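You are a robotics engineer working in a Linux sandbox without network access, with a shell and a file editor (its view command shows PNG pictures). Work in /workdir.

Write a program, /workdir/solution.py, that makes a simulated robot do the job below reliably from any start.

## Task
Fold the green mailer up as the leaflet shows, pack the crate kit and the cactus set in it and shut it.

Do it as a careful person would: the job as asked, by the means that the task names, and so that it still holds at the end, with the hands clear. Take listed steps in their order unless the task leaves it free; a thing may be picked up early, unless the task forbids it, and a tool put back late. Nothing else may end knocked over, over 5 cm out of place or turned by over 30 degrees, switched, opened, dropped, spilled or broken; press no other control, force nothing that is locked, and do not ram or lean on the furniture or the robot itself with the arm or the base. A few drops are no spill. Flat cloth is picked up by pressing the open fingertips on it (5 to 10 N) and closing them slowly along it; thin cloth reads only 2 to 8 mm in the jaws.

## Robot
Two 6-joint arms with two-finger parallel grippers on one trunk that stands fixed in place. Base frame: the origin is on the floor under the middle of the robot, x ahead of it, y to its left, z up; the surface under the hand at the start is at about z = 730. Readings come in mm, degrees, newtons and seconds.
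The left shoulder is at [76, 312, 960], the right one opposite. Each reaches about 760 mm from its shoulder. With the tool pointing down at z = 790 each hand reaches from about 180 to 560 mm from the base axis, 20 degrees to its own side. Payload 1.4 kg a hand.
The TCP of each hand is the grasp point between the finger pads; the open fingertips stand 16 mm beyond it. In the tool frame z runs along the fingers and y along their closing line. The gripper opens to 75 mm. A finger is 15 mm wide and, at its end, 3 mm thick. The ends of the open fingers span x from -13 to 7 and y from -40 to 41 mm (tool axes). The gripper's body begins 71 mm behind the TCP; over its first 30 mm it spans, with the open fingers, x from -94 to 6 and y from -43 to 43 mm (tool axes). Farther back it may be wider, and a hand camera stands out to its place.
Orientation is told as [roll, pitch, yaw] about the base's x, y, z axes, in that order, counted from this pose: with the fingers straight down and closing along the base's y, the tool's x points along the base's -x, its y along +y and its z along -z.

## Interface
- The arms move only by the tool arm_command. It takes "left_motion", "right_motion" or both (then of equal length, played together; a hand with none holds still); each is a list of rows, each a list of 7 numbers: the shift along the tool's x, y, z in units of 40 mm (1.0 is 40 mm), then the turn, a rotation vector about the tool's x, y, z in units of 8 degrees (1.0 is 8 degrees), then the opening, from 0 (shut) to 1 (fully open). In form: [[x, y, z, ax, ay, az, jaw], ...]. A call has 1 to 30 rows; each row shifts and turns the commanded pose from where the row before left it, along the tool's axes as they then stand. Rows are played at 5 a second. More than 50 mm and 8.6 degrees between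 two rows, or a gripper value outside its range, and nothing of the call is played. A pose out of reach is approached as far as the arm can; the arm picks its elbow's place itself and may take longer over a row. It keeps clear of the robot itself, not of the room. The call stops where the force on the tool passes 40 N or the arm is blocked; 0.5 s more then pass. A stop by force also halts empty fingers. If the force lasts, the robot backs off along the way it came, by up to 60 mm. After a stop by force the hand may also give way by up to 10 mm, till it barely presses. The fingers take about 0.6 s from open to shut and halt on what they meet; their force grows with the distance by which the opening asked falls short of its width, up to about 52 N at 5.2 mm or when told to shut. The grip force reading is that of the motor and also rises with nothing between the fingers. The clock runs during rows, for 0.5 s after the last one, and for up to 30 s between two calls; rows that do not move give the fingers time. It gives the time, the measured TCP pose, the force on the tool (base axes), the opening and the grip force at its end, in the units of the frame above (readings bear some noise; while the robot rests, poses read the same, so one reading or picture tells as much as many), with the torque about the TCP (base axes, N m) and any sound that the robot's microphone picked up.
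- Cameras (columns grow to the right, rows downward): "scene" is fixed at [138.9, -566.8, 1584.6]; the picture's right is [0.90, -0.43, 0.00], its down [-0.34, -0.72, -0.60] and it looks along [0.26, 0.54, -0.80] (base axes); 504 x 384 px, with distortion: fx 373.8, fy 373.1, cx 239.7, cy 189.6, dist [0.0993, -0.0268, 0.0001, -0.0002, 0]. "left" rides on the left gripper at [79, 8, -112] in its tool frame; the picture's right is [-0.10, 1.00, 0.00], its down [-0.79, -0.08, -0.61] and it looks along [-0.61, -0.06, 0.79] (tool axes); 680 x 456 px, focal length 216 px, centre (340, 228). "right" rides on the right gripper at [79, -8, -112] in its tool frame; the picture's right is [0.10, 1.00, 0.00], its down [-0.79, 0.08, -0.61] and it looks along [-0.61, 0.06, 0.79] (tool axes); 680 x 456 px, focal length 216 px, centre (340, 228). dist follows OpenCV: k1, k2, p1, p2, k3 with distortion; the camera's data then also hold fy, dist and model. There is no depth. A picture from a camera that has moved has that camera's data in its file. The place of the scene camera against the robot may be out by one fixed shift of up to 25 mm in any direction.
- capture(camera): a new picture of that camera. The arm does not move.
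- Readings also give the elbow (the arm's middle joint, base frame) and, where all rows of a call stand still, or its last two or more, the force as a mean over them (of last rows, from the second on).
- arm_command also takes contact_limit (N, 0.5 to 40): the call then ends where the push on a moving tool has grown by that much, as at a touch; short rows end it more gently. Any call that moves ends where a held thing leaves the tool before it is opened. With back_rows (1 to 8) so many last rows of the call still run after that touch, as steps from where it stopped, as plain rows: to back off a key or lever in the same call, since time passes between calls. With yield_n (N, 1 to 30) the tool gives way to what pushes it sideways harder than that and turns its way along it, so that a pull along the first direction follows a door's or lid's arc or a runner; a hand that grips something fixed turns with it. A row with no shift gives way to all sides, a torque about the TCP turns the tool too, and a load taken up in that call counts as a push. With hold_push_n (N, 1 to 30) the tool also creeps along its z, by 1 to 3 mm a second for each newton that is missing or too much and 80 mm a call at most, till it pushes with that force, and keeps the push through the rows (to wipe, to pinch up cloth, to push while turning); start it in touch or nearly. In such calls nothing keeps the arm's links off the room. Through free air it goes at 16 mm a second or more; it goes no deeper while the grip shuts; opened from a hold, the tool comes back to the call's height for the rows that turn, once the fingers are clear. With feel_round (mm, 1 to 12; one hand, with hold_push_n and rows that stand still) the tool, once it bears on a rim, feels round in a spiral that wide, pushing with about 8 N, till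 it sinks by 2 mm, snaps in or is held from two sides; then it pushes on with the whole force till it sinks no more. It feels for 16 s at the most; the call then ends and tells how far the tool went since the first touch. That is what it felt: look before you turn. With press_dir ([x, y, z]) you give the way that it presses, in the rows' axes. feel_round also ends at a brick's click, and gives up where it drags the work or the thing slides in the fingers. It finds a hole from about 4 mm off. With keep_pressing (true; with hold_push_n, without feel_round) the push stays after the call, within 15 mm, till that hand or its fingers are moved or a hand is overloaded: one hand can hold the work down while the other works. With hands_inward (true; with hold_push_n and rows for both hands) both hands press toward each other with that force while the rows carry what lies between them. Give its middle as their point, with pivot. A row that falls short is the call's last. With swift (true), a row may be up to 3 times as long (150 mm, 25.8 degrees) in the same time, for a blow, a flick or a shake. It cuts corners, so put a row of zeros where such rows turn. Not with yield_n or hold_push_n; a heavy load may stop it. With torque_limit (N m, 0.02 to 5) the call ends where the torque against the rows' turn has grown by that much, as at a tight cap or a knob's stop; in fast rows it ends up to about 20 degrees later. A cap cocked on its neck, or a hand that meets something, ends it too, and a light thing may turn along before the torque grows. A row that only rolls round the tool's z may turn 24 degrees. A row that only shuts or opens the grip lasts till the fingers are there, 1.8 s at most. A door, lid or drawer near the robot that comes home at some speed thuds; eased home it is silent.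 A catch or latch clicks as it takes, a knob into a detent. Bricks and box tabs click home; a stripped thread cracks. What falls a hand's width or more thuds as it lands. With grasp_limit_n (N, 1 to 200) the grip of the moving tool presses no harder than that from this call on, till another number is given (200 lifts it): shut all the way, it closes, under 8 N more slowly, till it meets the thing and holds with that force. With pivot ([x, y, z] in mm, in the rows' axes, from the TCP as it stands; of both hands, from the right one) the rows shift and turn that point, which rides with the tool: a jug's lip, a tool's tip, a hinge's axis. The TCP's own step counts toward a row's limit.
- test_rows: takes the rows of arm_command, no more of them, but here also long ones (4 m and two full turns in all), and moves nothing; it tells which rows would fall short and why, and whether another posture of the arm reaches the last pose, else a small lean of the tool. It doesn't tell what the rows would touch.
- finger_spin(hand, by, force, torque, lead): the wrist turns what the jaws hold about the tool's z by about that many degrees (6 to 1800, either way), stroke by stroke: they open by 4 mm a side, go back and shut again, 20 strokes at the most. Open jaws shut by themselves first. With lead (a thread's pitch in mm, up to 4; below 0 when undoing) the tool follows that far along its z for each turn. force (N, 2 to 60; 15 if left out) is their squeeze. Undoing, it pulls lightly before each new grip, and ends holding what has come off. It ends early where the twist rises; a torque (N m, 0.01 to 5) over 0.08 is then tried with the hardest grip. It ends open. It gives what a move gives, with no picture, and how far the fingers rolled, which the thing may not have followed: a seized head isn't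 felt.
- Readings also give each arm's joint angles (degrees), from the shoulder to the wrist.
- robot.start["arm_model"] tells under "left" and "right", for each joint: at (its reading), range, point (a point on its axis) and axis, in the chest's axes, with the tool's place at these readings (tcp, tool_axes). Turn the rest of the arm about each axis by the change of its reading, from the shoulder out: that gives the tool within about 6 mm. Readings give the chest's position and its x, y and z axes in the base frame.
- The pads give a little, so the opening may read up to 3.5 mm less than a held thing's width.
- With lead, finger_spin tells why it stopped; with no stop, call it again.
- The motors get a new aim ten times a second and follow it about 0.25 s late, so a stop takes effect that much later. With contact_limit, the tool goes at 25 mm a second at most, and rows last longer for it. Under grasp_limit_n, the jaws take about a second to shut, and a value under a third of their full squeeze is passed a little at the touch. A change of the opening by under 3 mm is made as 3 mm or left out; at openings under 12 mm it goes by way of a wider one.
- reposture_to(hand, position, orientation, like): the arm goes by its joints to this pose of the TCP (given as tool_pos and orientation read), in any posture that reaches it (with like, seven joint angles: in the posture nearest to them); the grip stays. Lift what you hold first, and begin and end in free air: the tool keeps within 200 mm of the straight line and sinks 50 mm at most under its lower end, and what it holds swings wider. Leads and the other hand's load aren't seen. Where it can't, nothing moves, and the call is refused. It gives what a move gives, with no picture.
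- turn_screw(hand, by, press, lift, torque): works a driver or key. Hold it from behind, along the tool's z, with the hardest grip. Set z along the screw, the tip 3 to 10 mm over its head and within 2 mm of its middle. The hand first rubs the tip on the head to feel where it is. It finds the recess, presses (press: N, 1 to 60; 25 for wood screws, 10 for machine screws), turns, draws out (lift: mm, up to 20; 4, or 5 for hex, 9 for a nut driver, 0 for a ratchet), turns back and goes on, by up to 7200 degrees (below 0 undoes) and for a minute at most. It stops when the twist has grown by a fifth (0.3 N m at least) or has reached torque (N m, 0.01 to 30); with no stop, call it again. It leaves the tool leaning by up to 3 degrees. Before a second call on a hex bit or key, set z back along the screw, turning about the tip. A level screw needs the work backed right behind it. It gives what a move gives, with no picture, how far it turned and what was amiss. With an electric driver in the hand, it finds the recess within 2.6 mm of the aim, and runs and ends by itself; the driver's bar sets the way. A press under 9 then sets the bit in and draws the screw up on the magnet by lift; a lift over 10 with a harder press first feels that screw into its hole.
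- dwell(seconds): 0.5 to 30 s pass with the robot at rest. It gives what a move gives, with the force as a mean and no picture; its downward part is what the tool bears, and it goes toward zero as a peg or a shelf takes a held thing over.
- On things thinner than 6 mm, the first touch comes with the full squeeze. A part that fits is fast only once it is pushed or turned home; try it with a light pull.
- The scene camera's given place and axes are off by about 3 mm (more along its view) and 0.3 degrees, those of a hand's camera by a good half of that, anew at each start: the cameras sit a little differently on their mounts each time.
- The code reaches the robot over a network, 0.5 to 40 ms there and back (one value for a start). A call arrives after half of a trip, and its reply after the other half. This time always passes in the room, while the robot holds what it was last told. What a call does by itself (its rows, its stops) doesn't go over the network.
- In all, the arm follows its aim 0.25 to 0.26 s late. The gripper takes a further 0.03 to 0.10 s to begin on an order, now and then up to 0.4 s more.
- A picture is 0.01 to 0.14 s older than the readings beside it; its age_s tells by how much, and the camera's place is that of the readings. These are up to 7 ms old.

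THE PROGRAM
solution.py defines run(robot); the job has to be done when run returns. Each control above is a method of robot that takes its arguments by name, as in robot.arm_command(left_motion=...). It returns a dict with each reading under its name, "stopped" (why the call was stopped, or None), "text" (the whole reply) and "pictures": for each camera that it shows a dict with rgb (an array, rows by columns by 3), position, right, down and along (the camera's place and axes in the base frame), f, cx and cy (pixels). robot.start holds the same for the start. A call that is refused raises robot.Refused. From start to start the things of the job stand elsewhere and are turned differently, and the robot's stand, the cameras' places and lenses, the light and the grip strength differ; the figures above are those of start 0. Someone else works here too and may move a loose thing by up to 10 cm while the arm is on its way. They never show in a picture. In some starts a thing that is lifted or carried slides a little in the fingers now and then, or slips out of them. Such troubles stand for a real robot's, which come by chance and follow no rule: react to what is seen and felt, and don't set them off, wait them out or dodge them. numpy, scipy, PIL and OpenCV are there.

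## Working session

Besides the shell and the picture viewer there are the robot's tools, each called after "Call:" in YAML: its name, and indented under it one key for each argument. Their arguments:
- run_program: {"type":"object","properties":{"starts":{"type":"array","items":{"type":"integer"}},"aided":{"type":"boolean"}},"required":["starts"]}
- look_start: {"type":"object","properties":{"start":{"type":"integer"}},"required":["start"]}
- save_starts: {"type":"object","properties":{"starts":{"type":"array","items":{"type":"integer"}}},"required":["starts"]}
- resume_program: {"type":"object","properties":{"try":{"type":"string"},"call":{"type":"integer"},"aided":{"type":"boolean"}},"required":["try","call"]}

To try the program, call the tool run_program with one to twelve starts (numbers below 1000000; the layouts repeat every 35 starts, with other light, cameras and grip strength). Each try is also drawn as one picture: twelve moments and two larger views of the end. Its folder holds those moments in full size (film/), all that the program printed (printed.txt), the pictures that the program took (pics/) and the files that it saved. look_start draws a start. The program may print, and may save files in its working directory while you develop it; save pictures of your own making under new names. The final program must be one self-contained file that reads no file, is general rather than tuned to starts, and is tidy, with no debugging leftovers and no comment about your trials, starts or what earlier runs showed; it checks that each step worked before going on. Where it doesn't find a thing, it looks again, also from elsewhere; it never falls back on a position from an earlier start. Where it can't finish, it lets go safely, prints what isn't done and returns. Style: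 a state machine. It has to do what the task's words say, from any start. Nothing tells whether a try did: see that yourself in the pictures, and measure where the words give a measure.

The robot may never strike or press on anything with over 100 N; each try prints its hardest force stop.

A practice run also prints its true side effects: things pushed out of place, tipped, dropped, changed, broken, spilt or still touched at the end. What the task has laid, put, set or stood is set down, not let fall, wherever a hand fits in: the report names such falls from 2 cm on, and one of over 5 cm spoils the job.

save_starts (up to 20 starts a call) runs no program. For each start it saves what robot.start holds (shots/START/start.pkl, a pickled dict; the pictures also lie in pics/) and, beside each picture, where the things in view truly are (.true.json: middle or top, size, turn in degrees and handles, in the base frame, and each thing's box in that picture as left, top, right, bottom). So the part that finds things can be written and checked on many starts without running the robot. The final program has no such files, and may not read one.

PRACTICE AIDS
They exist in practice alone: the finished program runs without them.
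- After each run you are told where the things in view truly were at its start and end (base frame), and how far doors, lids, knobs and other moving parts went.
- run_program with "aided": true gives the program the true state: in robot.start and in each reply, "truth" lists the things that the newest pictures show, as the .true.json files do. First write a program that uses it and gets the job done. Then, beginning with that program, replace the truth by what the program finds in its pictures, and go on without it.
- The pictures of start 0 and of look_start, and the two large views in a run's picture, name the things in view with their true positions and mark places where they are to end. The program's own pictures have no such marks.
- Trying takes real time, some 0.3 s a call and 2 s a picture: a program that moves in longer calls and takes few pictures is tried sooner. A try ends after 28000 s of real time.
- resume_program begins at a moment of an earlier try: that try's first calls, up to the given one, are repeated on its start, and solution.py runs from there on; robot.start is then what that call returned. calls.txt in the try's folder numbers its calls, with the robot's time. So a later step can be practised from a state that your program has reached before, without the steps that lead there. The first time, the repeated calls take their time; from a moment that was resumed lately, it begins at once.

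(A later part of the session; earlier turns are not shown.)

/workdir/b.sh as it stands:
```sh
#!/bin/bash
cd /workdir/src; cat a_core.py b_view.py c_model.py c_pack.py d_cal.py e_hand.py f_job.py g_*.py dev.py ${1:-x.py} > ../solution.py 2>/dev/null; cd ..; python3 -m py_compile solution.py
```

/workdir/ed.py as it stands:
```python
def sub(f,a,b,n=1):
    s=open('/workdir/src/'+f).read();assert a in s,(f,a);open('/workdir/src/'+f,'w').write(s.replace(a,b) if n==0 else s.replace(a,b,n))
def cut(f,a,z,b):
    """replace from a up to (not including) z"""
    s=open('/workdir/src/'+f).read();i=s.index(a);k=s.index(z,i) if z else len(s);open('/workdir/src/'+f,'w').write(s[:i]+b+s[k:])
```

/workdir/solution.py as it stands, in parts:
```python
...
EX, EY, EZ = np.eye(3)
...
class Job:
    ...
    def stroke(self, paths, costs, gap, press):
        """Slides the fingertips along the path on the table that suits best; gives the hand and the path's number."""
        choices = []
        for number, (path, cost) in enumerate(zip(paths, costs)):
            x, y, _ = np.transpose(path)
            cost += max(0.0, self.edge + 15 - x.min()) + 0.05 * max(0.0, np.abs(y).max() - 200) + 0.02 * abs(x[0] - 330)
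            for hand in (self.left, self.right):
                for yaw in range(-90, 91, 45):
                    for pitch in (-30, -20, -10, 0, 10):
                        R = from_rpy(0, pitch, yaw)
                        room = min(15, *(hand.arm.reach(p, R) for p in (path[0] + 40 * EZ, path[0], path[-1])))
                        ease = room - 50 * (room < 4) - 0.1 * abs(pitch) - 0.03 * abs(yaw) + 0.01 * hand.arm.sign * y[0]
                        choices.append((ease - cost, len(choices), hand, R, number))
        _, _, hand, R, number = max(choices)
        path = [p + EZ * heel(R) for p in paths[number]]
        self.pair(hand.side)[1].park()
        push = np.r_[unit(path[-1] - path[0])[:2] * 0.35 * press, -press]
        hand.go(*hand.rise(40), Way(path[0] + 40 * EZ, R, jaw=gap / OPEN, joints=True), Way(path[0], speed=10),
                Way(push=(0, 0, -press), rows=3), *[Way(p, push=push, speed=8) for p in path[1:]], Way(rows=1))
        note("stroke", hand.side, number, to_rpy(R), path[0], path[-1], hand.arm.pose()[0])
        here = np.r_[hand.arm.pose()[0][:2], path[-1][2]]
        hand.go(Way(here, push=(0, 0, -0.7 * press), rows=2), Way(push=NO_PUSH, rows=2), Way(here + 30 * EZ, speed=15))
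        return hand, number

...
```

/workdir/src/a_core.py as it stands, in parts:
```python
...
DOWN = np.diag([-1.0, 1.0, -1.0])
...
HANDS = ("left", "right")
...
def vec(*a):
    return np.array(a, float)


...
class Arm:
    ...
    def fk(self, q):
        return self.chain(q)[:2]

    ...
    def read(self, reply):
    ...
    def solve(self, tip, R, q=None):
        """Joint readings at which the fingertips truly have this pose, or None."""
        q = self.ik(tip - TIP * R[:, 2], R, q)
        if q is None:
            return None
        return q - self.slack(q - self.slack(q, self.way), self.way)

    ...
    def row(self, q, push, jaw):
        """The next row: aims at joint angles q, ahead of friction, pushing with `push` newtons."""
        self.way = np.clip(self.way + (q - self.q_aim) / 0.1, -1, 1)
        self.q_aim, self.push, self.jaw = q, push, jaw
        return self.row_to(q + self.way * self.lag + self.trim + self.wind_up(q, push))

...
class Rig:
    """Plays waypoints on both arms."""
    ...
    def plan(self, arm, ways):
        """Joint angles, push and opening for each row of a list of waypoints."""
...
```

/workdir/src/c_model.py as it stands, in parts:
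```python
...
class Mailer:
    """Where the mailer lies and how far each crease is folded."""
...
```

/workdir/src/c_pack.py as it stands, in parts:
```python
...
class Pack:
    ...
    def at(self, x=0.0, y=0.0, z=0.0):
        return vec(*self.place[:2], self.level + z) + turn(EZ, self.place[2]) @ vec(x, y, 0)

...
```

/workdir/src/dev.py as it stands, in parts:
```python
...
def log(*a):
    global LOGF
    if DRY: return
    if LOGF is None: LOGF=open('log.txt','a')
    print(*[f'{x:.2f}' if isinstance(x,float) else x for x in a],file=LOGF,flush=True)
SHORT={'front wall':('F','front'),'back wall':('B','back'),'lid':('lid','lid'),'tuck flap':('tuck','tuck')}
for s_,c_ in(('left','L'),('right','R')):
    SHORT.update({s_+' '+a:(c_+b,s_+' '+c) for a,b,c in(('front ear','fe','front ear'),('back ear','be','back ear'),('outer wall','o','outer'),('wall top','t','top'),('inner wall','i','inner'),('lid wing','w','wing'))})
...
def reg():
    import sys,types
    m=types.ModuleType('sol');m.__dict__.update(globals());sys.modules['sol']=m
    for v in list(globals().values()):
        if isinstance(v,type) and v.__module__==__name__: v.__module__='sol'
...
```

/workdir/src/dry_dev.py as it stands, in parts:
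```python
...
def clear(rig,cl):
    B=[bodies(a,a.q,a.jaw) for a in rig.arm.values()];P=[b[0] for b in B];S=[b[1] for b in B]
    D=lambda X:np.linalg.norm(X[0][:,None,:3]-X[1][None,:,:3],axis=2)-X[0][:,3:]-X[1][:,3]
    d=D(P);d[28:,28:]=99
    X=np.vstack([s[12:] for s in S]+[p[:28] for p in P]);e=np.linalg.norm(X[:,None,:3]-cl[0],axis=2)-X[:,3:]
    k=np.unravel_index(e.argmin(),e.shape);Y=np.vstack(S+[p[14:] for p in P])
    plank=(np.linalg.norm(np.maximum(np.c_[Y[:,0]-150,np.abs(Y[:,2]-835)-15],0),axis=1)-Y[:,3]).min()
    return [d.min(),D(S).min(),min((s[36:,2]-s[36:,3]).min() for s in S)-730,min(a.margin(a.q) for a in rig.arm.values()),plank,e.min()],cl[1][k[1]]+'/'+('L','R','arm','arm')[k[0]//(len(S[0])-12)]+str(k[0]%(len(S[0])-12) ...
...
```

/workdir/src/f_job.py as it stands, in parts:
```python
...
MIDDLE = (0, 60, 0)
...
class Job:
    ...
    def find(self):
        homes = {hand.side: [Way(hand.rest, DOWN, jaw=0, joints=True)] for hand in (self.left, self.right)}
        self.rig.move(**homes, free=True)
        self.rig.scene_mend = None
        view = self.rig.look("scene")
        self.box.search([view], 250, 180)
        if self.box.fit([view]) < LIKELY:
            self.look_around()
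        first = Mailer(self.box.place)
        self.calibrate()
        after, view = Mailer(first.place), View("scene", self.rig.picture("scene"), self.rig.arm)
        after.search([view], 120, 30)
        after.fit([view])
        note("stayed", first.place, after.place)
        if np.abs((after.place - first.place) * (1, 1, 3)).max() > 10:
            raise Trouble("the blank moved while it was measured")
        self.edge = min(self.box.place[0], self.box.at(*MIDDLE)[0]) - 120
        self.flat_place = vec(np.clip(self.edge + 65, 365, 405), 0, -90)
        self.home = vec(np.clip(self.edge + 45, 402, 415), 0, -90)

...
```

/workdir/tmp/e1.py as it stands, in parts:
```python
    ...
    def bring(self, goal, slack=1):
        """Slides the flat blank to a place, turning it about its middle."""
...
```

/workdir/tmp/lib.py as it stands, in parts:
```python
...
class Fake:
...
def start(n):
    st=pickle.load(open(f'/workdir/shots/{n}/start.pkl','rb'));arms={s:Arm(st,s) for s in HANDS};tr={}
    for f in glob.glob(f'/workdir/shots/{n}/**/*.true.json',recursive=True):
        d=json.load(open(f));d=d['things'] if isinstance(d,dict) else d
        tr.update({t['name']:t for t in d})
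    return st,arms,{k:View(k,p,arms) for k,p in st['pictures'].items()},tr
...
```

```bash
cd /workdir && cat > tmp/slide.py <<'EOF'
exec(open('/workdir/tmp/lib.py').read())
import multiprocessing as mp
DRY=True;Rig.anchor=Rig.wait=Rig.look=lambda s,n:None
Mailer.search=lambda *a:None;Mailer.fit=lambda *a:1.0
def mv(self,left=(),right=(),free=False,**o):
    plans={s:self.plan(self.arm[s],w) for s,w in zip(HANDS,(left,right)) if w};cl=(np.zeros((1,3)),['x'])
    n=max(len(p) for p in plans.values())
    for k in range(n):
        for s,p in plans.items():
            if k<len(p): a=self.arm[s];a.row(*p[k]);a.q=a.q_aim
        if k%3==0 or k==n-1: W[:]=np.minimum(W,clear(self,cl)[0][:5])
Rig.move=mv
def one(n):
    global JOB,W
    st,_,_,tr=start(n);f=Fake();f.start=st;JOB=j=Job(f);m=tr['green mailer'];W=np.full(5,99.)
    b=Mailer((0,0,m['yaw']));c=np.array(m['centre'] if 'centre' in m else m['middle'])[:2]
    j.box.place=vec(*c,m['yaw']);p0=j.box.place.copy()
    for h in(j.left,j.right):
        a=h.arm;a.q=a.q_aim=a.solve(vec(270,a.sign*380,900),DOWN);a.cmd=a.fk(a.q)
    j.edge=min(j.box.place[0],j.box.at(*MIDDLE)[0])-120;j.flat_place=vec(np.clip(j.edge+65,365,405),0,-90)
    S=[];old=j.stroke
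    def stroke(paths,*a):
        h,k=old(paths,*a);P=np.array(paths[k]);S.append(f"{h.side[0]}{k if len(paths)>1 else 'd'}"+('!' if P[:,0].min()<j.edge+15 else ''));return h,k
    j.stroke=stroke
    try: j.bring(j.flat_place)
    except Trouble as e: S.append(str(e))
    return f"{n} {p0} e{j.edge:.0f} {' '.join(S)} {W[[0,3,4]]}"
with mp.Pool(2) as P: print('\n'.join(P.map(one,range(35))))
EOF
time python3 tmp/slide.py
```

```text
0 [ 398.   28. -102.] e278 l3 rd [99.  26.7 94.9]
1 [ 361.   -5. -125.] e241 rd l1 l1 ld [99.  21.  94.9]
2 [ 443.   26. -115.] e323 ld l1 ld [99.  27.4 99. ]
3 [449. -58. -84.] e329 rd r1 [99.  20.9 99. ]
4 [452. -44. -61.] e332 rd r1 r1 rd [99.  27.4 99. ]
5 [ 412.  -54. -120.] e292 rd l1 l1 rd [99.  27.4 90.2]
6 [443. -99. -96.] e323 rd rd l1 [99.  27.4 99. ]
7 [442. 100. -95.] e322 ld ld l1 [99.  27.4 99. ]
8 [391. -53. -84.] e271 rd r3 [99.  27.4 99. ]
9 [ 449. -135.  -58.] e329 rd rd r1 r1 rd [99.  27.5 99. ]
10 [444. -80. -71.] e324 rd r1 rd [99.  18.9 99. ]
11 [ 293.   33. -122.] e173 ld l1 ld r0 [99.  18.5 77.2]
12 [ 406.  101. -117.] e286 ld l1 ld [99.  18.1 92.9]
13 [400. -78. 134.] e237 rd rd l0 ld r2 l3 r2 l3 rd l1 rd [99.  24.7 76.3]
14 [493. -40.  68.] e317 r0 l1 r3 rd l2 r3 l2 r1 rd [99.  21.  96.8]
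15 [427.  21. -83.] e307 ld r1 [99.  20.2 99. ]
16 [411.  11. -76.] e291 ld r1 [99.  23.7 99. ]
17 [341. -25. -77.] e221 r1 rd [99.  27.4 70. ]
18 [440.  29. -99.] e320 ld l1 [99.  15.7 99. ]
19 [299. -12. -99.] e179 rd l1 rd [99.  27.4 94.9]
20 [ 442.   99. -106.] e322 ld l1 ld [99.  22.1 99. ]
21 [ 418.  107. -109.] e298 ld l1 ld [99.  26.5 99. ]
22 [345.  -1. -64.] e225 l2 rd [99.  27.4 99. ]
23 [ 424. -139.  -90.] e304 rd rd rd [99.  27.4 99. ]
24 [ 364.  -79. -121.] e244 rd rd l1 l1 ld [99.  27.4 73.8]
25 [ 423.   25. -101.] e303 ld l1 [99.  20.9 99. ]
26 [ 336. -109.  -97.] e216 rd rd l1 rd [99.  27.4 90.3]
27 [484. -73. -99.] e364 rd rd l1 [99.  19.2 99. ]
28 [ 347.  -73. -106.] e227 rd the right hand cannot reach [585. -63. 762.] [99.  19.7 99. ]
29 [ 391.   10. -104.] e271 l1 [99. 25. 99.]
30 [ 325.   86. -118.] e205 ld l3 l1 rd [99.  27.4 71.3]
31 [473.  62. -75.] e353 ld r1 ld [99.  26.6 99. ]
32 [ 409.   -1. -105.] e289 rd l1 ld [99.  22.3 99. ]
33 [ 395.  -97. -110.] e275 rd rd l1 rd [99.  25.4 94.2]
34 [372.  53. -61.] e252 ld r1 r1 rd [99.  27.5 77.2]
real	1m0.561s
user	1m47.867s
sys	0m0.244s
```

```bash
cd /workdir && python3 - <<'EOF'
from ed import *
sub('f_job.py','min(self.box.place[0], self.box.at(*MIDDLE)[0]) - 120','self.box.place[0] - 120')
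sub('g_1.py','for p in (path[0] + 40 * EZ, path[0], path[-1])))','for p in (path[0] + 40 * EZ, path[0], path[-1] + 40 * EZ)))')
sub('dev.py',"    if DRY: return\n    reg();r=job.rig.robot;job.rig.robot=None;m=job.mishaps;job.mishaps=None\n    pickle.dump((job,r.n),open(f'ck_{name}.pkl','wb'));job.rig.robot=r;job.mishaps=m\n",
"    if DRY: return\n    reg();r=job.rig.robot;job.rig.robot=None;m=job.mishaps;job.mishaps=None;v=job.views;job.views=[]\n    pickle.dump((job,r.n),open(f'ck_{name}.pkl','wb'));job.rig.robot=r;job.mishaps=m;job.views=v\n    if r.t>1650: raise SystemError('too long')\n")
EOF
sed -i 's/j.edge=min(j.box.place\[0\],j.box.at(\*MIDDLE)\[0\])-120/j.edge=j.box.place[0]-120/; s/range(35)/(13,14,28,11,22,30,0,8)/' tmp/slide.py; ./b.sh; python3 tmp/slide.py; python3 -m pyflakes solution.py 2>/dev/null | head; grep -n "HOME" solution.py
```

```text
13 [400. -78. 134.] e280 rd rd r1 r2 ld r2 ld l3 r2 l1 ld [99.  21.1 80. ]
14 [493. -40.  68.] e373 l1 r0! r3 rd r3 rd! l2 r1 rd r1 rd [99.  15.9 90.5]
28 [ 347.  -73. -106.] e227 rd l1 rd [99.  27.4 91.2]
11 [ 293.   33. -122.] e173 ld l1 ld r0 [99.  18.5 77.2]
22 [345.  -1. -64.] e225 l2 rd [99.  27.4 99. ]
30 [ 325.   86. -118.] e205 ld l3 l1 rd [99.  27.4 71.3]
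0 [ 398.   28. -102.] e278 l3 rd [99.  26.7 94.9]
8 [391. -53. -84.] e271 rd r3 [99.  27.4 99. ]
```

Call:
run_program:
  starts: [118,119,132,106,111,116,107,109,113,125,130,133]
  aided: true

```text
start 118: the program ran to its end; ended at 1217 s after 567 calls; force stops 0; side effects: order kit on the floor; picture: runs/078_start118/film.png
truly, at the start (base frame, mm): green mailer middle [400.0, -78.0, 731.0], turned 134.0 degrees; crate kit middle [519.0, 83.0, 738.0], turned -59.0 degrees; green mailer inside top [397.0, -81.0, 733.0], turned 134.0 degrees; cactus set middle [518.0, -307.0, 738.0], turned 137.0 degrees; stair tread middle [318.0, -670.0, 772.0], turned -180.0 degrees; stair tread middle [221.0, -670.0, 772.0], turned -180.0 degrees; pole sleeve middle [470.0, -642.0, 763.0], turned 180.0 degrees; stair tread middle [318.0, -762.0, 772.0], turned -180.0 degrees; stair tread middle [221.0, -762.0, 772.0], turned -180.0 degrees; glazed roof panel middle [68.0, -660.0, 738.0], turned 180.0 degrees; tiled stair base middle [470.0, -775.0, 839.0], turned 180.0 degrees; green mailer left lid wing middle [354.0, -252.0, 731.0], turned to 0.0 degrees (shut 90.0, open 0.0); green mailer tuck flap middle [237.0, -235.0, 731.0], turned to -0.0 degrees (shut 90.0, open 0.0); stair tread middle [618.0, -664.0, 772.0], turned 0.0 degrees; green mailer lid middle [289.0, -185.0, 731.0], turned to -0.0 degrees (shut 90.0, open 0.0); green mailer left back ear middle [415.0, -204.0, 731.0], turned to 0.0 degrees (shut 90.0, open 0.0)
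truly, at the end (base frame, mm): green mailer middle [421.0, 11.0, 731.0], turned -87.0 degrees; green mailer inside top [425.0, 11.0, 733.0], turned -87.0 degrees; cactus set middle [518.0, -307.0, 738.0], turned 137.0 degrees; newel post middle [420.0, -642.0, 769.0], turned 180.0 degrees; green mailer right front ear middle [358.0, -80.0, 759.0], turned to -70.8 degrees (shut 90.0, open 0.0); green mailer left front ear middle [348.0, 94.0, 759.0], turned to -70.3 degrees (shut 90.0, open 0.0); stair tread middle [318.0, -670.0, 772.0], turned -180.0 degrees; stair tread middle [221.0, -670.0, 772.0], turned -180.0 degrees; green mailer left lid wing middle [466.0, 107.0, 836.0], turned to -1.2 degrees (shut 90.0, open 0.0); green mailer left wall top middle [416.0, 91.0, 790.0], turned to 81.2 degrees (shut 90.0, open 0.0); green mailer right wall top middle [425.0, -69.0, 790.0], turned to 77.2 degrees (shut 90.0, open 0.0); green mailer right lid wing middle [477.0, -79.0, 836.0], turned to -1.4 degrees (shut 90.0, open 0.0); pole sleeve middle [470.0, -642.0, 763.0], turned 180.0 degrees; green mailer left outer wall middle [416.0, 94.0, 761.0], turned to 89.5 degrees (shut 90.0, open 0.0); green mailer right outer wall middle [426.0, -72.0, 761.0], turned to 89.5 degrees (shut 90.0, open 0.0); green mailer left inner wall middle [416.0, 87.0, 762.0], turned to 98.0 degrees (shut 90.0, open 0.0)
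truly, parts that move: green mailer left lid wing turns from 90 (shut) to 0 (open) degrees: 0 at the start, -1.5 to 0.3 on the way, -1.2 at the end; green mailer tuck flap turns from 90 (shut) to 0 (open) degrees: -0 at the start, -0.4 to 2.6 on the way, 0.6 at the end; green mailer lid turns from 90 (shut) to 0 (open) degrees: -0 at the start, -8 to 13.1 on the way, -0.5 at the end; green mailer left back ear turns from 90 (shut) to 0 (open) degrees: 0 at the start, -6.7 to 159.8 on the way, 89.4 at the end; green mailer back wall turns from 90 (shut) to 0 (open) degrees: -0 at the start, -0.4 to 139.2 on the way, 89.2 at the end; green mailer right lid wing turns from 90 (shut) to 0 (open) degrees: 0 at the start, -9.2 to 16.1 on the way, -1.4 at the end; green mailer left outer wall turns from 90 (shut) to 0 (open) degrees: -0 at the start, -0.1 to 90.4 on the way, 89.5 at the end; green mailer left wall top turns from 90 (shut) to 0 (open) degrees: -0 at the start, -0.2 to 92 on the way, 81.2 at the end
Not done: pack the crate kit; pack the cactus set; fold the tuck; fold the right wing; fold the left wing; shut the lid (the crate kit is not in sight).

start 119: the program ran to its end; ended at 1062 s after 498 calls; force stops 0; side effects: none; picture: runs/078_start119/film.png
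truly, at the start (base frame, mm): green mailer middle [493.0, -40.0, 731.0], turned 68.0 degrees; crate kit middle [666.0, 205.0, 738.0], turned -74.0 degrees; green mailer inside top [489.0, -39.0, 733.0], turned 68.0 degrees; cactus set middle [659.0, -141.0, 738.0], turned 91.0 degrees; stair tread middle [371.0, -620.0, 772.0], turned -180.0 degrees; glazed roof panel middle [218.0, -610.0, 738.0], turned 180.0 degrees; stair tread middle [468.0, -620.0, 772.0], turned -180.0 degrees; stair tread middle [371.0, -712.0, 772.0], turned -180.0 degrees; stair tread middle [468.0, -712.0, 772.0], turned -180.0 degrees; newel post middle [570.0, -592.0, 769.0], turned 180.0 degrees; pole sleeve middle [620.0, -592.0, 763.0], turned 180.0 degrees; green mailer left inner wall middle [426.0, -203.0, 731.0], turned to -0.0 degrees (shut 90.0, open 0.0); tiled stair base middle [620.0, -725.0, 839.0], turned 180.0 degrees; green mailer left wall top middle [438.0, -174.0, 731.0], turned to -0.0 degrees (shut 90.0, open 0.0)
truly, at the end (base frame, mm): green mailer middle [405.0, 12.0, 731.0], turned -89.0 degrees; crate kit middle [706.0, 121.0, 738.0], turned -69.0 degrees; green mailer inside top [409.0, 12.0, 733.0], turned -89.0 degrees; cactus set middle [659.0, -141.0, 738.0], turned 91.0 degrees; glazed roof panel middle [218.0, -610.0, 738.0], turned 180.0 degrees; stair tread middle [371.0, -620.0, 772.0], turned -180.0 degrees; green mailer right lid wing middle [455.0, -80.0, 836.0], turned to 2.9 degrees (shut 90.0, open 0.0); green mailer left lid wing middle [451.0, 106.0, 836.0], turned to -1.0 degrees (shut 90.0, open 0.0); green mailer right wall top middle [407.0, -69.0, 790.0], turned to 79.1 degrees (shut 90.0, open 0.0); green mailer left wall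 top middle [403.0, 92.0, 790.0], turned to 82.2 degrees (shut 90.0, open 0.0); stair tread middle [468.0, -620.0, 772.0], turned -180.0 degrees; green mailer left outer wall middle [403.0, 95.0, 761.0], turned to 89.6 degrees (shut 90.0, open 0.0); green mailer right outer wall middle [407.0, -72.0, 761.0], turned to 89.6 degrees (shut 90.0, open 0.0); green mailer left inner wall middle [403.0, 88.0, 762.0], turned to 97.0 degrees (shut 90.0, open 0.0); green mailer right inner wall middle [407.0, -65.0, 763.0], turned to 100.1 degrees (shut 90.0, open 0.0); stair tread middle [371.0, -712.0, 772.0], turned -180.0 degrees
truly, parts that move: green mailer left inner wall turns from 90 (shut) to 0 (open) degrees: -0 at the start, -0 to 118.6 on the way, 97 at the end; green mailer left wall top turns from 90 (shut) to 0 (open) degrees: -0 at the start, -0 to 98.2 on the way, 82.2 at the end; green mailer left outer wall turns from 90 (shut) to 0 (open) degrees: -0 at the start, -0.2 to 90.4 on the way, 89.6 at the end; green mailer left back ear turns from 90 (shut) to 0 (open) degrees: 0 at the start, -5.9 to 148.7 on the way, 89.4 at the end; green mailer right lid wing turns from 90 (shut) to 0 (open) degrees: 0 at the start, 0 to 16.6 on the way, 2.9 at the end; green mailer left lid wing turns from 90 (shut) to 0 (open) degrees: 0 at the start, -3.4 to 0.2 on the way, -1 at the end; green mailer left front ear turns from 90 (shut) to 0 (open) degrees: -0 at the start, -8.6 to 144.2 on the way, 89.4 at the end; green mailer tuck flap turns from 90 (shut) to 0 (open) degrees: -0 at the start, -0.3 to 0.9 on the way, 0.2 at the end
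Not done: pack the crate kit; pack the cactus set; fold the tuck; fold the right wing; fold the left wing; shut the lid (the crate kit is not in sight).

start 132: the program ran to its end; ended at 657 s after 293 calls; force stops 0; side effects: none; picture: runs/078_start132/film.png
truly, at the start (base frame, mm): green mailer middle [484.0, -73.0, 731.0], turned -99.0 degrees; crate kit middle [679.0, 102.0, 738.0], turned -72.0 degrees; green mailer inside top [488.0, -74.0, 733.0], turned -99.0 degrees; cactus set middle [666.0, -272.0, 738.0], turned 115.0 degrees; glazed roof panel middle [218.0, -660.0, 738.0], turned 180.0 degrees; stair tread middle [371.0, -670.0, 772.0], turned -180.0 degrees; stair tread middle [468.0, -670.0, 772.0], turned -180.0 degrees; stair tread middle [371.0, -762.0, 772.0], turned -180.0 degrees; green mailer right inner wall middle [456.0, -247.0, 731.0], turned to -0.0 degrees (shut 90.0, open 0.0); green mailer right wall top middle [461.0, -216.0, 731.0], turned to -0.0 degrees (shut 90.0, open 0.0); stair tread middle [468.0, -762.0, 772.0], turned -180.0 degrees; green mailer right front ear middle [393.0, -161.0, 731.0], turned to -0.0 degrees (shut 90.0, open 0.0); green mailer right outer wall middle [466.0, -184.0, 731.0], turned to -0.0 degrees (shut 90.0, open 0.0)
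truly, at the end (base frame, mm): green mailer middle [406.0, 2.0, 731.0], turned -91.0 degrees; crate kit middle [680.0, 103.0, 738.0], turned -72.0 degrees; green mailer inside top [410.0, 2.0, 733.0], turned -91.0 degrees; cactus set middle [666.0, -272.0, 738.0], turned 115.0 degrees; green mailer right inner wall middle [403.0, -174.0, 732.0], turned to 0.1 degrees (shut 90.0, open 0.0); green mailer left inner wall middle [409.0, 179.0, 733.0], turned to 0.8 degrees (shut 90.0, open 0.0); green mailer right wall top middle [403.0, -142.0, 732.0], turned to 0.2 degrees (shut 90.0, open 0.0); green mailer right front ear middle [342.0, -93.0, 758.0], turned to -35.3 degrees (shut 90.0, open 0.0); green mailer left wall top middle [409.0, 147.0, 732.0], turned to 0.7 degrees (shut 90.0, open 0.0); green mailer left front ear middle [344.0, 100.0, 758.0], turned to -40.7 degrees (shut 90.0, open 0.0); green mailer right outer wall middle [404.0, -110.0, 732.0], turned to 0.1 degrees (shut 90.0, open 0.0); green mailer right lid wing middle [470.0, -92.0, 835.0], turned to 1.9 degrees (shut 90.0, open 0.0); glazed roof panel middle [218.0, -660.0, 738.0], turned 180.0 degrees; stair tread middle [371.0, -670.0, 772.0], turned -180.0 degrees; green mailer left outer wall middle [408.0, 115.0, 732.0], turned to 0.2 degrees (shut 90.0, open 0.0); green mailer left lid wing middle [475.0, 94.0, 835.0], turned to -1.1 degrees (shut 90.0, open 0.0)
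truly, parts that move: green mailer right inner wall turns from 90 (shut) to 0 (open) degrees: -0 at the start, -0 to 0.2 on the way, 0.1 at the end; green mailer right wall top turns from 90 (shut) to 0 (open) degrees: -0 at the start, -0 to 0.3 on the way, 0.2 at the end; green mailer right front ear turns from 90 (shut) to 0 (open) degrees: -0 at the start, -77.9 to -0 on the way, -35.3 at the end; green mailer right outer wall turns from 90 (shut) to 0 (open) degrees: -0 at the start, -1.5 to 0.4 on the way, 0.1 at the end; green mailer right back ear turns from 90 (shut) to 0 (open) degrees: 0 at the start, -1.4 to 150.7 on the way, 89.7 at the end; green mailer front wall turns from 90 (shut) to 0 (open) degrees: 0 at the start, 0 to 162.9 on the way, 86.6 at the end; green mailer left inner wall turns from 90 (shut) to 0 (open) degrees: -0 at the start, -0 to 1.1 on the way, 0.8 at the end; green mailer left front ear turns from 90 (shut) to 0 (open) degrees: -0 at the start, -77.9 to -0 on the way, -40.7 at the end
Not done: fold the left front ear; fold the right front ear; raise the right side; roll the right side; raise the left side; roll the left side; pack the crate kit; pack the cactus set; fold the tuck; fold the right wing; fold the left wing; shut the lid (the card does not stay folded).

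start 106: the program ran to its end; ended at 866 s after 373 calls; force stops 1, the hardest at 40 N; side effects: mailer right side is still touched; mailer front is still touched; mailer right inner is still touched; picture: runs/078_start106/film.png
truly, at the start (base frame, mm): green mailer middle [361.0, -5.0, 731.0], turned -125.0 degrees; crate kit middle [568.0, 200.0, 738.0], turned -90.0 degrees; green mailer inside top [364.0, -8.0, 733.0], turned -125.0 degrees; cactus set middle [481.0, -277.0, 738.0], turned 135.0 degrees; stair tread middle [271.0, -670.0, 772.0], turned -180.0 degrees; stair tread middle [368.0, -670.0, 772.0], turned -180.0 degrees; glazed roof panel middle [118.0, -660.0, 738.0], turned 180.0 degrees; newel post middle [470.0, -642.0, 769.0], turned 180.0 degrees; stair tread middle [271.0, -762.0, 772.0], turned -180.0 degrees; pole sleeve middle [520.0, -642.0, 763.0], turned 180.0 degrees; stair tread middle [368.0, -762.0, 772.0], turned -180.0 degrees; green mailer right inner wall middle [259.0, -149.0, 731.0], turned to -0.0 degrees (shut 90.0, open 0.0); green mailer left front ear middle [357.0, 121.0, 731.0], turned to -0.0 degrees (shut 90.0, open 0.0); green mailer left inner wall middle [463.0, 138.0, 731.0], turned to -0.0 degrees (shut 90.0, open 0.0)
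truly, at the end (base frame, mm): green mailer middle [265.0, -324.0, 887.0], turned -88.0 degrees; crate kit middle [568.0, 200.0, 738.0], turned -90.0 degrees; green mailer inside top [269.0, -324.0, 886.0], turned -88.0 degrees; cactus set middle [523.0, -278.0, 738.0], turned 149.0 degrees; green mailer right front ear middle [262.0, -402.0, 936.0], turned to 88.0 degrees (shut 90.0, open 0.0); green mailer right outer wall middle [286.0, -408.0, 913.0], turned to 85.0 degrees (shut 90.0, open 0.0); green mailer right inner wall middle [297.0, -383.0, 925.0], turned to 90.1 degrees (shut 90.0, open 0.0); green mailer right wall top middle [307.0, -407.0, 937.0], turned to 41.8 degrees (shut 90.0, open 0.0); green mailer front wall middle [242.0, -322.0, 944.0], turned to 77.8 degrees (shut 90.0, open 0.0); green mailer back wall middle [325.0, -323.0, 873.0], turned to 77.8 degrees (shut 90.0, open 0.0); green mailer right lid wing middle [384.0, -412.0, 927.0], turned to 2.5 degrees (shut 90.0, open 0.0); green mailer lid middle [383.0, -319.0, 922.0], turned to 5.6 degrees (shut 90.0, open 0.0); green mailer left front ear middle [257.0, -236.0, 929.0], turned to 73.4 degrees (shut 90.0, open 0.0); green mailer left back ear middle [309.0, -243.0, 885.0], turned to 90.8 degrees (shut 90.0, open 0.0); green mailer left outer wall middle [262.0, -211.0, 882.0], turned to 0.0 degrees (shut 90.0, open 0.0); green mailer tuck flap middle [436.0, -315.0, 971.0], turned to -0.2 degrees (shut 90.0, open 0.0)
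truly, parts that move: green mailer right inner wall turns from 90 (shut) to 0 (open) degrees: -0 at the start, -0.6 to 117.4 on the way, 90.1 at the end; green mailer left front ear turns from 90 (shut) to 0 (open) degrees: -0 at the start, -8.2 to 151.7 on the way, 73.4 at the end; green mailer left inner wall turns from 90 (shut) to 0 (open) degrees: -0 at the start, -0 to 2.1 on the way, 0.7 at the end; green mailer right wall top turns from 90 (shut) to 0 (open) degrees: -0 at the start, -0.9 to 75.2 on the way, 41.8 at the end; green mailer right lid wing turns from 90 (shut) to 0 (open) degrees: 0 at the start, -1.1 to 17.3 on the way, 2.5 at the end; green mailer right back ear turns from 90 (shut) to 0 (open) degrees: 0 at the start, -0.6 to 156.4 on the way, 88 at the end; green mailer right outer wall turns from 90 (shut) to 0 (open) degrees: -0 at the start, -4.7 to 90.3 on the way, 85 at the end; green mailer left wall top turns from 90 (shut) to 0 (open) degrees: -0 at the start, -0 to 4.5 on the way, 0.6 at the end
Not done: roll the right side; raise the left side; roll the left side; pack the crate kit; pack the cactus set; fold the tuck; fold the right wing; fold the left wing; shut the lid (the mailer is not in sight).

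start 111: the program ran to its end; ended at 653 s after 290 calls; force stops 0; side effects: order kit broken; picture: runs/078_start111/film.png
truly, at the start (base frame, mm): green mailer middle [443.0, -99.0, 731.0], turned -96.0 degrees; crate kit middle [440.0, 183.0, 738.0], turned -35.0 degrees; green mailer inside top [447.0, -99.0, 733.0], turned -96.0 degrees; cactus set middle [578.0, -343.0, 738.0], turned -81.0 degrees; green mailer left front ear middle [379.0, 10.0, 731.0], turned to -0.0 degrees (shut 90.0, open 0.0); green mailer front wall middle [367.0, -91.0, 731.0], turned to 0.0 degrees (shut 90.0, open 0.0); green mailer left wall top middle [459.0, 45.0, 731.0], turned to -0.0 degrees (shut 90.0, open 0.0); green mailer left outer wall middle [455.0, 13.0, 731.0], turned to -0.0 degrees (shut 90.0, open 0.0); green mailer left inner wall middle [462.0, 76.0, 731.0], turned to -0.0 degrees (shut 90.0, open 0.0); glazed roof panel middle [168.0, -660.0, 738.0], turned 180.0 degrees; stair tread middle [321.0, -670.0, 772.0], turned -180.0 degrees; green mailer right front ear middle [357.0, -191.0, 731.0], turned to -0.0 degrees (shut 90.0, open 0.0); green mailer left back ear middle [530.0, -7.0, 731.0], turned to 0.0 degrees (shut 90.0, open 0.0); stair tread middle [418.0, -670.0, 772.0], turned -180.0 degrees; stair tread middle [321.0, -762.0, 772.0], turned -180.0 degrees; green mailer back wall middle [521.0, -107.0, 731.0], turned to -0.0 degrees (shut 90.0, open 0.0)
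truly, at the end (base frame, mm): green mailer middle [418.0, -19.0, 731.0], turned -92.0 degrees; crate kit middle [533.0, 182.0, 738.0], turned -61.0 degrees; green mailer inside top [422.0, -19.0, 733.0], turned -92.0 degrees; cactus set middle [578.0, -343.0, 738.0], turned -81.0 degrees; green mailer right inner wall middle [412.0, -196.0, 732.0], turned to -0.1 degrees (shut 90.0, open 0.0); green mailer left inner wall middle [424.0, 157.0, 732.0], turned to 0.8 degrees (shut 90.0, open 0.0); green mailer right wall top middle [413.0, -164.0, 732.0], turned to 0.1 degrees (shut 90.0, open 0.0); green mailer right front ear middle [352.0, -115.0, 758.0], turned to -32.7 degrees (shut 90.0, open 0.0); stair tread middle [321.0, -670.0, 772.0], turned -180.0 degrees; green mailer left wall top middle [423.0, 125.0, 732.0], turned to 0.7 degrees (shut 90.0, open 0.0); green mailer right outer wall middle [414.0, -132.0, 732.0], turned to 0.1 degrees (shut 90.0, open 0.0); glazed roof panel middle [168.0, -660.0, 738.0], turned 180.0 degrees; green mailer left front ear middle [356.0, 78.0, 758.0], turned to -41.5 degrees (shut 90.0, open 0.0); green mailer right lid wing middle [484.0, -115.0, 834.0], turned to 2.4 degrees (shut 90.0, open 0.0); stair tread middle [418.0, -670.0, 772.0], turned -180.0 degrees; green mailer left outer wall middle [422.0, 93.0, 732.0], turned to 0.0 degrees (shut 90.0, open 0.0)
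truly, parts that move: green mailer left front ear turns from 90 (shut) to 0 (open) degrees: -0 at the start, -78.2 to -0 on the way, -41.5 at the end; green mailer front wall turns from 90 (shut) to 0 (open) degrees: 0 at the start, 0 to 163 on the way, 85.4 at the end; green mailer left wall top turns from 90 (shut) to 0 (open) degrees: -0 at the start, -0 to 1.2 on the way, 0.7 at the end; green mailer left outer wall turns from 90 (shut) to 0 (open) degrees: -0 at the start, -0 to 8.6 on the way, 0 at the end; green mailer left inner wall turns from 90 (shut) to 0 (open) degrees: -0 at the start, -0 to 1.2 on the way, 0.8 at the end; green mailer right front ear turns from 90 (shut) to 0 (open) degrees: -0 at the start, -78.2 to 0.1 on the way, -32.7 at the end; green mailer left back ear turns from 90 (shut) to 0 (open) degrees: 0 at the start, -6.7 to 151.7 on the way, 90.3 at the end; green mailer back wall turns from 90 (shut) to 0 (open) degrees: -0 at the start, -0.1 to 139.4 on the way, 77.9 at the end
Not done: fold the left front ear; fold the right front ear; raise the right side; roll the right side; raise the left side; roll the left side; pack the crate kit; pack the cactus set; fold the tuck; fold the right wing; fold the left wing; shut the lid (the card does not stay folded).

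start 116: the program ran to its end; ended at 294 s after 192 calls; force stops 0; side effects: none; picture: runs/078_start116/film.png
truly, at the start (base frame, mm): green mailer middle [293.0, 33.0, 731.0], turned -122.0 degrees; crate kit middle [509.0, 171.0, 738.0], turned 69.0 degrees; green mailer inside top [297.0, 31.0, 733.0], turned -122.0 degrees; cactus set middle [426.0, -194.0, 738.0], turned 145.0 degrees; newel post middle [420.0, -542.0, 769.0], turned 180.0 degrees; stair tread middle [318.0, -570.0, 772.0], turned -180.0 degrees; pole sleeve middle [470.0, -542.0, 763.0], turned 180.0 degrees; stair tread middle [221.0, -570.0, 772.0], turned -180.0 degrees; stair tread middle [318.0, -662.0, 772.0], turned -180.0 degrees; stair tread middle [221.0, -662.0, 772.0], turned -180.0 degrees; tiled stair base middle [470.0, -675.0, 839.0], turned 180.0 degrees; stair tread middle [618.0, -564.0, 772.0], turned 0.0 degrees; stair landing middle [618.0, -669.0, 772.0], turned 0.0 degrees; green mailer left inner wall middle [385.0, 183.0, 731.0], turned to -0.0 degrees (shut 90.0, open 0.0); green mailer left front ear middle [281.0, 158.0, 731.0], turned to -0.0 degrees (shut 90.0, open 0.0); green mailer left wall top middle [369.0, 156.0, 731.0], turned to -0.0 degrees (shut 90.0, open 0.0)
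truly, at the end (base frame, mm): green mailer middle [293.0, 33.0, 732.0], turned -121.0 degrees; crate kit middle [509.0, 171.0, 738.0], turned 69.0 degrees; green mailer inside top [297.0, 31.0, 733.0], turned -121.0 degrees; cactus set middle [426.0, -194.0, 738.0], turned 145.0 degrees; stair tread middle [318.0, -570.0, 772.0], turned -180.0 degrees; stair tread middle [221.0, -570.0, 772.0], turned -180.0 degrees; newel post middle [420.0, -542.0, 769.0], turned 180.0 degrees; green mailer left front ear middle [281.0, 158.0, 732.0], turned to 0.0 degrees (shut 90.0, open 0.0); green mailer left inner wall middle [385.0, 183.0, 732.0], turned to -0.0 degrees (shut 90.0, open 0.0); pole sleeve middle [470.0, -542.0, 763.0], turned 180.0 degrees; green mailer left wall top middle [369.0, 156.0, 732.0], turned to 0.5 degrees (shut 90.0, open 0.0); green mailer left outer wall middle [352.0, 129.0, 732.0], turned to 0.2 degrees (shut 90.0, open 0.0); green mailer right lid wing middle [375.0, -127.0, 732.0], turned to 0.2 degrees (shut 90.0, open 0.0); green mailer right inner wall middle [201.0, -118.0, 732.0], turned to -0.0 degrees (shut 90.0, open 0.0); stair tread middle [318.0, -662.0, 772.0], turned -180.0 degrees; stair tread middle [221.0, -662.0, 772.0], turned -180.0 degrees
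truly, parts that move: green mailer left inner wall turns from 90 (shut) to 0 (open) degrees: -0 at the start, -0 to -0 on the way, -0 at the end; green mailer left front ear turns from 90 (shut) to 0 (open) degrees: -0 at the start, -0 to -0 on the way, 0 at the end; green mailer left wall top turns from 90 (shut) to 0 (open) degrees: -0 at the start, -0 to 0.5 on the way, 0.5 at the end; green mailer left outer wall turns from 90 (shut) to 0 (open) degrees: -0 at the start, -0 to 0.2 on the way, 0.2 at the end; green mailer right inner wall turns from 90 (shut) to 0 (open) degrees: -0 at the start, -0 to -0 on the way, -0 at the end; green mailer right lid wing turns from 90 (shut) to 0 (open) degrees: 0 at the start, 0 to 0.2 on the way, 0.2 at the end; green mailer left back ear turns from 90 (shut) to 0 (open) degrees: 0 at the start, 0 to 0.1 on the way, 0.1 at the end; green mailer left lid wing turns from 90 (shut) to 0 (open) degrees: 0 at the start, 0 to 0 on the way, 0 at the end
Not done: find the blank; clear the way; slide the blank into place; fold the front wall; fold the back wall; fold the right back ear; fold the left back ear; fold the left front ear; fold the right front ear; raise the right side; roll the right side; raise the left side; roll the left side; pack the crate kit; pack the cactus set; fold the tuck; fold the right wing; fold the left wing; shut the lid (the blank moved while it was measured).

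start 107: the program ran to its end; ended at 851 s after 399 calls; force stops 2, the hardest at 40 N; side effects: none; picture: runs/078_start107/film.png
truly, at the start (base frame, mm): green mailer middle [443.0, 26.0, 731.0], turned -115.0 degrees; crate kit middle [622.0, 243.0, 738.0], turned 77.0 degrees; green mailer inside top [446.0, 24.0, 733.0], turned -115.0 degrees; cactus set middle [684.0, -174.0, 738.0], turned -35.0 degrees; stair tread middle [371.0, -570.0, 772.0], turned -180.0 degrees; stair tread middle [468.0, -570.0, 772.0], turned -180.0 degrees; glazed roof panel middle [218.0, -560.0, 738.0], turned 180.0 degrees; stair tread middle [371.0, -662.0, 772.0], turned -180.0 degrees; stair tread middle [468.0, -662.0, 772.0], turned -180.0 degrees; newel post middle [570.0, -542.0, 769.0], turned 180.0 degrees; pole sleeve middle [620.0, -542.0, 763.0], turned 180.0 degrees; tiled stair base middle [620.0, -675.0, 839.0], turned 180.0 degrees; green mailer right inner wall middle [367.0, -133.0, 731.0], turned to -0.0 degrees (shut 90.0, open 0.0)
truly, at the end (base frame, mm): green mailer middle [384.0, 12.0, 731.0], turned -90.0 degrees; crate kit middle [622.0, 243.0, 738.0], turned 77.0 degrees; green mailer inside top [388.0, 12.0, 733.0], turned -90.0 degrees; cactus set middle [684.0, -174.0, 738.0], turned -35.0 degrees; glazed roof panel middle [218.0, -560.0, 738.0], turned 180.0 degrees; stair tread middle [371.0, -570.0, 772.0], turned -180.0 degrees; green mailer left inner wall middle [385.0, 188.0, 734.0], turned to 1.2 degrees (shut 90.0, open 0.0); stair tread middle [468.0, -570.0, 772.0], turned -180.0 degrees; green mailer left wall top middle [385.0, 157.0, 732.0], turned to 1.2 degrees (shut 90.0, open 0.0);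 green mailer right wall top middle [383.0, -109.0, 780.0], turned to 5.4 degrees (shut 90.0, open 0.0); green mailer right inner wall middle [383.0, -93.0, 804.0], turned to 72.8 degrees (shut 90.0, open 0.0); green mailer left front ear middle [348.0, 106.0, 761.0], turned to 49.5 degrees (shut 90.0, open 0.0); green mailer left outer wall middle [385.0, 125.0, 732.0], turned to 0.7 degrees (shut 90.0, open 0.0); stair tread middle [371.0, -662.0, 772.0], turned -180.0 degrees; green mailer right outer wall middle [383.0, -89.0, 754.0], turned to 51.7 degrees (shut 90.0, open 0.0); green mailer left lid wing middle [456.0, 104.0, 834.0], turned to -1.0 degrees (shut 90.0, open 0.0)
truly, parts that move: green mailer right inner wall turns from 90 (shut) to 0 (open) degrees: -0 at the start, -0.3 to 124.8 on the way, 72.8 at the end; green mailer left front ear turns from 90 (shut) to 0 (open) degrees: -0 at the start, -10.6 to 145.2 on the way, 49.5 at the end; green mailer right wall top turns from 90 (shut) to 0 (open) degrees: -0 at the start, -11.8 to 81.2 on the way, 5.4 at the end; green mailer left inner wall turns from 90 (shut) to 0 (open) degrees: -0 at the start, -0 to 1.4 on the way, 1.2 at the end; green mailer left wall top turns from 90 (shut) to 0 (open) degrees: -0 at the start, -0.1 to 3.9 on the way, 1.2 at the end; green mailer right outer wall turns from 90 (shut) to 0 (open) degrees: -0 at the start, -2 to 90.5 on the way, 51.7 at the end; green mailer left outer wall turns from 90 (shut) to 0 (open) degrees: -0 at the start, -0 to 7.4 on the way, 0.7 at the end; green mailer front wall turns from 90 (shut) to 0 (open) degrees: 0 at the start, 0 to 139.9 on the way, 81.9 at the end
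Not done: roll the right side; raise the left side; roll the left side; pack the crate kit; pack the cactus set; fold the tuck; fold the right wing; fold the left wing; shut the lid (the right tab is not in its slot).

start 109: the program ran to its end; ended at 860 s after 401 calls; force stops 1, the hardest at 40 N; side effects: none; picture: runs/078_start109/film.png
truly, at the start (base frame, mm): green mailer middle [452.0, -44.0, 731.0], turned -61.0 degrees; crate kit middle [653.0, 164.0, 738.0], turned 130.0 degrees; green mailer inside top [455.0, -42.0, 733.0], turned -61.0 degrees; cactus set middle [657.0, -172.0, 738.0], turned 145.0 degrees; green mailer front wall middle [384.0, -81.0, 731.0], turned to 0.0 degrees (shut 90.0, open 0.0); green mailer right front ear middle [434.0, -169.0, 731.0], turned to -0.0 degrees (shut 90.0, open 0.0); green mailer left front ear middle [336.0, 8.0, 731.0], turned to -0.0 degrees (shut 90.0, open 0.0); green mailer right outer wall middle [506.0, -142.0, 731.0], turned to -0.0 degrees (shut 90.0, open 0.0); green mailer right wall top middle [522.0, -170.0, 731.0], turned to -0.0 degrees (shut 90.0, open 0.0); green mailer left outer wall middle [397.0, 55.0, 731.0], turned to -0.0 degrees (shut 90.0, open 0.0); green mailer right inner wall middle [537.0, -198.0, 731.0], turned to -0.0 degrees (shut 90.0, open 0.0); green mailer left wall top middle [381.0, 83.0, 731.0], turned to -0.0 degrees (shut 90.0, open 0.0); green mailer back wall middle [520.0, -6.0, 731.0], turned to -0.0 degrees (shut 90.0, open 0.0); green mailer right back ear middle [567.0, -95.0, 731.0], turned to 0.0 degrees (shut 90.0, open 0.0); green mailer left inner wall middle [366.0, 110.0, 731.0], turned to -0.0 degrees (shut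 90.0, open 0.0); green mailer left back ear middle [469.0, 81.0, 731.0], turned to 0.0 degrees (shut 90.0, open 0.0)
truly, at the end (base frame, mm): green mailer middle [382.0, 34.0, 731.0], turned -94.0 degrees; crate kit middle [653.0, 164.0, 738.0], turned 130.0 degrees; green mailer inside top [386.0, 34.0, 733.0], turned -94.0 degrees; cactus set middle [657.0, -172.0, 738.0], turned 145.0 degrees; green mailer left inner wall middle [395.0, 210.0, 734.0], turned to 1.3 degrees (shut 90.0, open 0.0); green mailer left wall top middle [392.0, 179.0, 732.0], turned to 1.2 degrees (shut 90.0, open 0.0); green mailer left front ear middle [355.0, 124.0, 761.0], turned to 69.7 degrees (shut 90.0, open 0.0); green mailer left outer wall middle [390.0, 147.0, 732.0], turned to 0.6 degrees (shut 90.0, open 0.0); green mailer right wall top middle [373.0, -87.0, 780.0], turned to 5.8 degrees (shut 90.0, open 0.0); green mailer right inner wall middle [374.0, -70.0, 805.0], turned to 72.0 degrees (shut 90.0, open 0.0); green mailer left lid wing middle [460.0, 122.0, 834.0], turned to -1.0 degrees (shut 90.0, open 0.0); glazed roof panel middle [218.0, -660.0, 738.0], turned 180.0 degrees; stair tread middle [371.0, -670.0, 772.0], turned -180.0 degrees; green mailer left back ear middle [422.0, 108.0, 763.0], turned to 100.6 degrees (shut 90.0, open 0.0); green mailer right outer wall middle [374.0, -67.0, 754.0], turned to 51.6 degrees (shut 90.0, open 0.0); green mailer right lid wing middle [446.0, -64.0, 834.0], turned to 0.7 degrees (shut 90.0, open 0.0)
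truly, parts that move: green mailer front wall turns from 90 (shut) to 0 (open) degrees: 0 at the start, 0 to 139.6 on the way, 82.3 at the end; green mailer right front ear turns from 90 (shut) to 0 (open) degrees: -0 at the start, -10.1 to 149.3 on the way, 87.1 at the end; green mailer left front ear turns from 90 (shut) to 0 (open) degrees: -0 at the start, -10.1 to 145.1 on the way, 69.7 at the end; green mailer right outer wall turns from 90 (shut) to 0 (open) degrees: -0 at the start, -0.4 to 90.5 on the way, 51.6 at the end; green mailer right wall top turns from 90 (shut) to 0 (open) degrees: -0 at the start, -11.9 to 82 on the way, 5.8 at the end; green mailer left outer wall turns from 90 (shut) to 0 (open) degrees: -0 at the start, -0 to 11.7 on the way, 0.6 at the end; green mailer right inner wall turns from 90 (shut) to 0 (open) degrees: -0 at the start, -0 to 125.1 on the way, 72 at the end; green mailer left wall top turns from 90 (shut) to 0 (open) degrees: -0 at the start, -0 to 3.1 on the way, 1.2 at the end
Not done: roll the right side; raise the left side; roll the left side; pack the crate kit; pack the cactus set; fold the tuck; fold the right wing; fold the left wing; shut the lid (the right tab is not in its slot).

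start 113: the program ran to its end; ended at 831 s after 356 calls; force stops 1, the hardest at 40 N; side effects: mailer front is still touched; mailer right side is still touched; mailer right inner is still touched; picture: runs/078_start113/film.png
truly, at the start (base frame, mm): green mailer middle [391.0, -53.0, 731.0], turned -84.0 degrees; crate kit middle [632.0, 112.0, 738.0], turned -25.0 degrees; green mailer inside top [395.0, -53.0, 733.0], turned -84.0 degrees; cactus set middle [614.0, -187.0, 738.0], turned -83.0 degrees; green mailer right front ear middle [327.0, -162.0, 731.0], turned to -0.0 degrees (shut 90.0, open 0.0); green mailer right outer wall middle [404.0, -165.0, 731.0], turned to -0.0 degrees (shut 90.0, open 0.0); green mailer front wall middle [315.0, -62.0, 731.0], turned to 0.0 degrees (shut 90.0, open 0.0); green mailer right wall top middle [408.0, -197.0, 731.0], turned to -0.0 degrees (shut 90.0, open 0.0); green mailer right inner wall middle [411.0, -229.0, 731.0], turned to -0.0 degrees (shut 90.0, open 0.0); green mailer right back ear middle [478.0, -145.0, 731.0], turned to 0.0 degrees (shut 90.0, open 0.0); green mailer left front ear middle [305.0, 38.0, 731.0], turned to -0.0 degrees (shut 90.0, open 0.0); green mailer back wall middle [469.0, -45.0, 731.0], turned to -0.0 degrees (shut 90.0, open 0.0); green mailer left outer wall middle [379.0, 58.0, 731.0], turned to -0.0 degrees (shut 90.0, open 0.0); green mailer right lid wing middle [554.0, -128.0, 731.0], turned to 0.0 degrees (shut 90.0, open 0.0); green mailer left wall top middle [375.0, 91.0, 731.0], turned to -0.0 degrees (shut 90.0, open 0.0); green mailer left back ear middle [456.0, 56.0, 731.0], turned to 0.0 degrees (shut 90.0, open 0.0)
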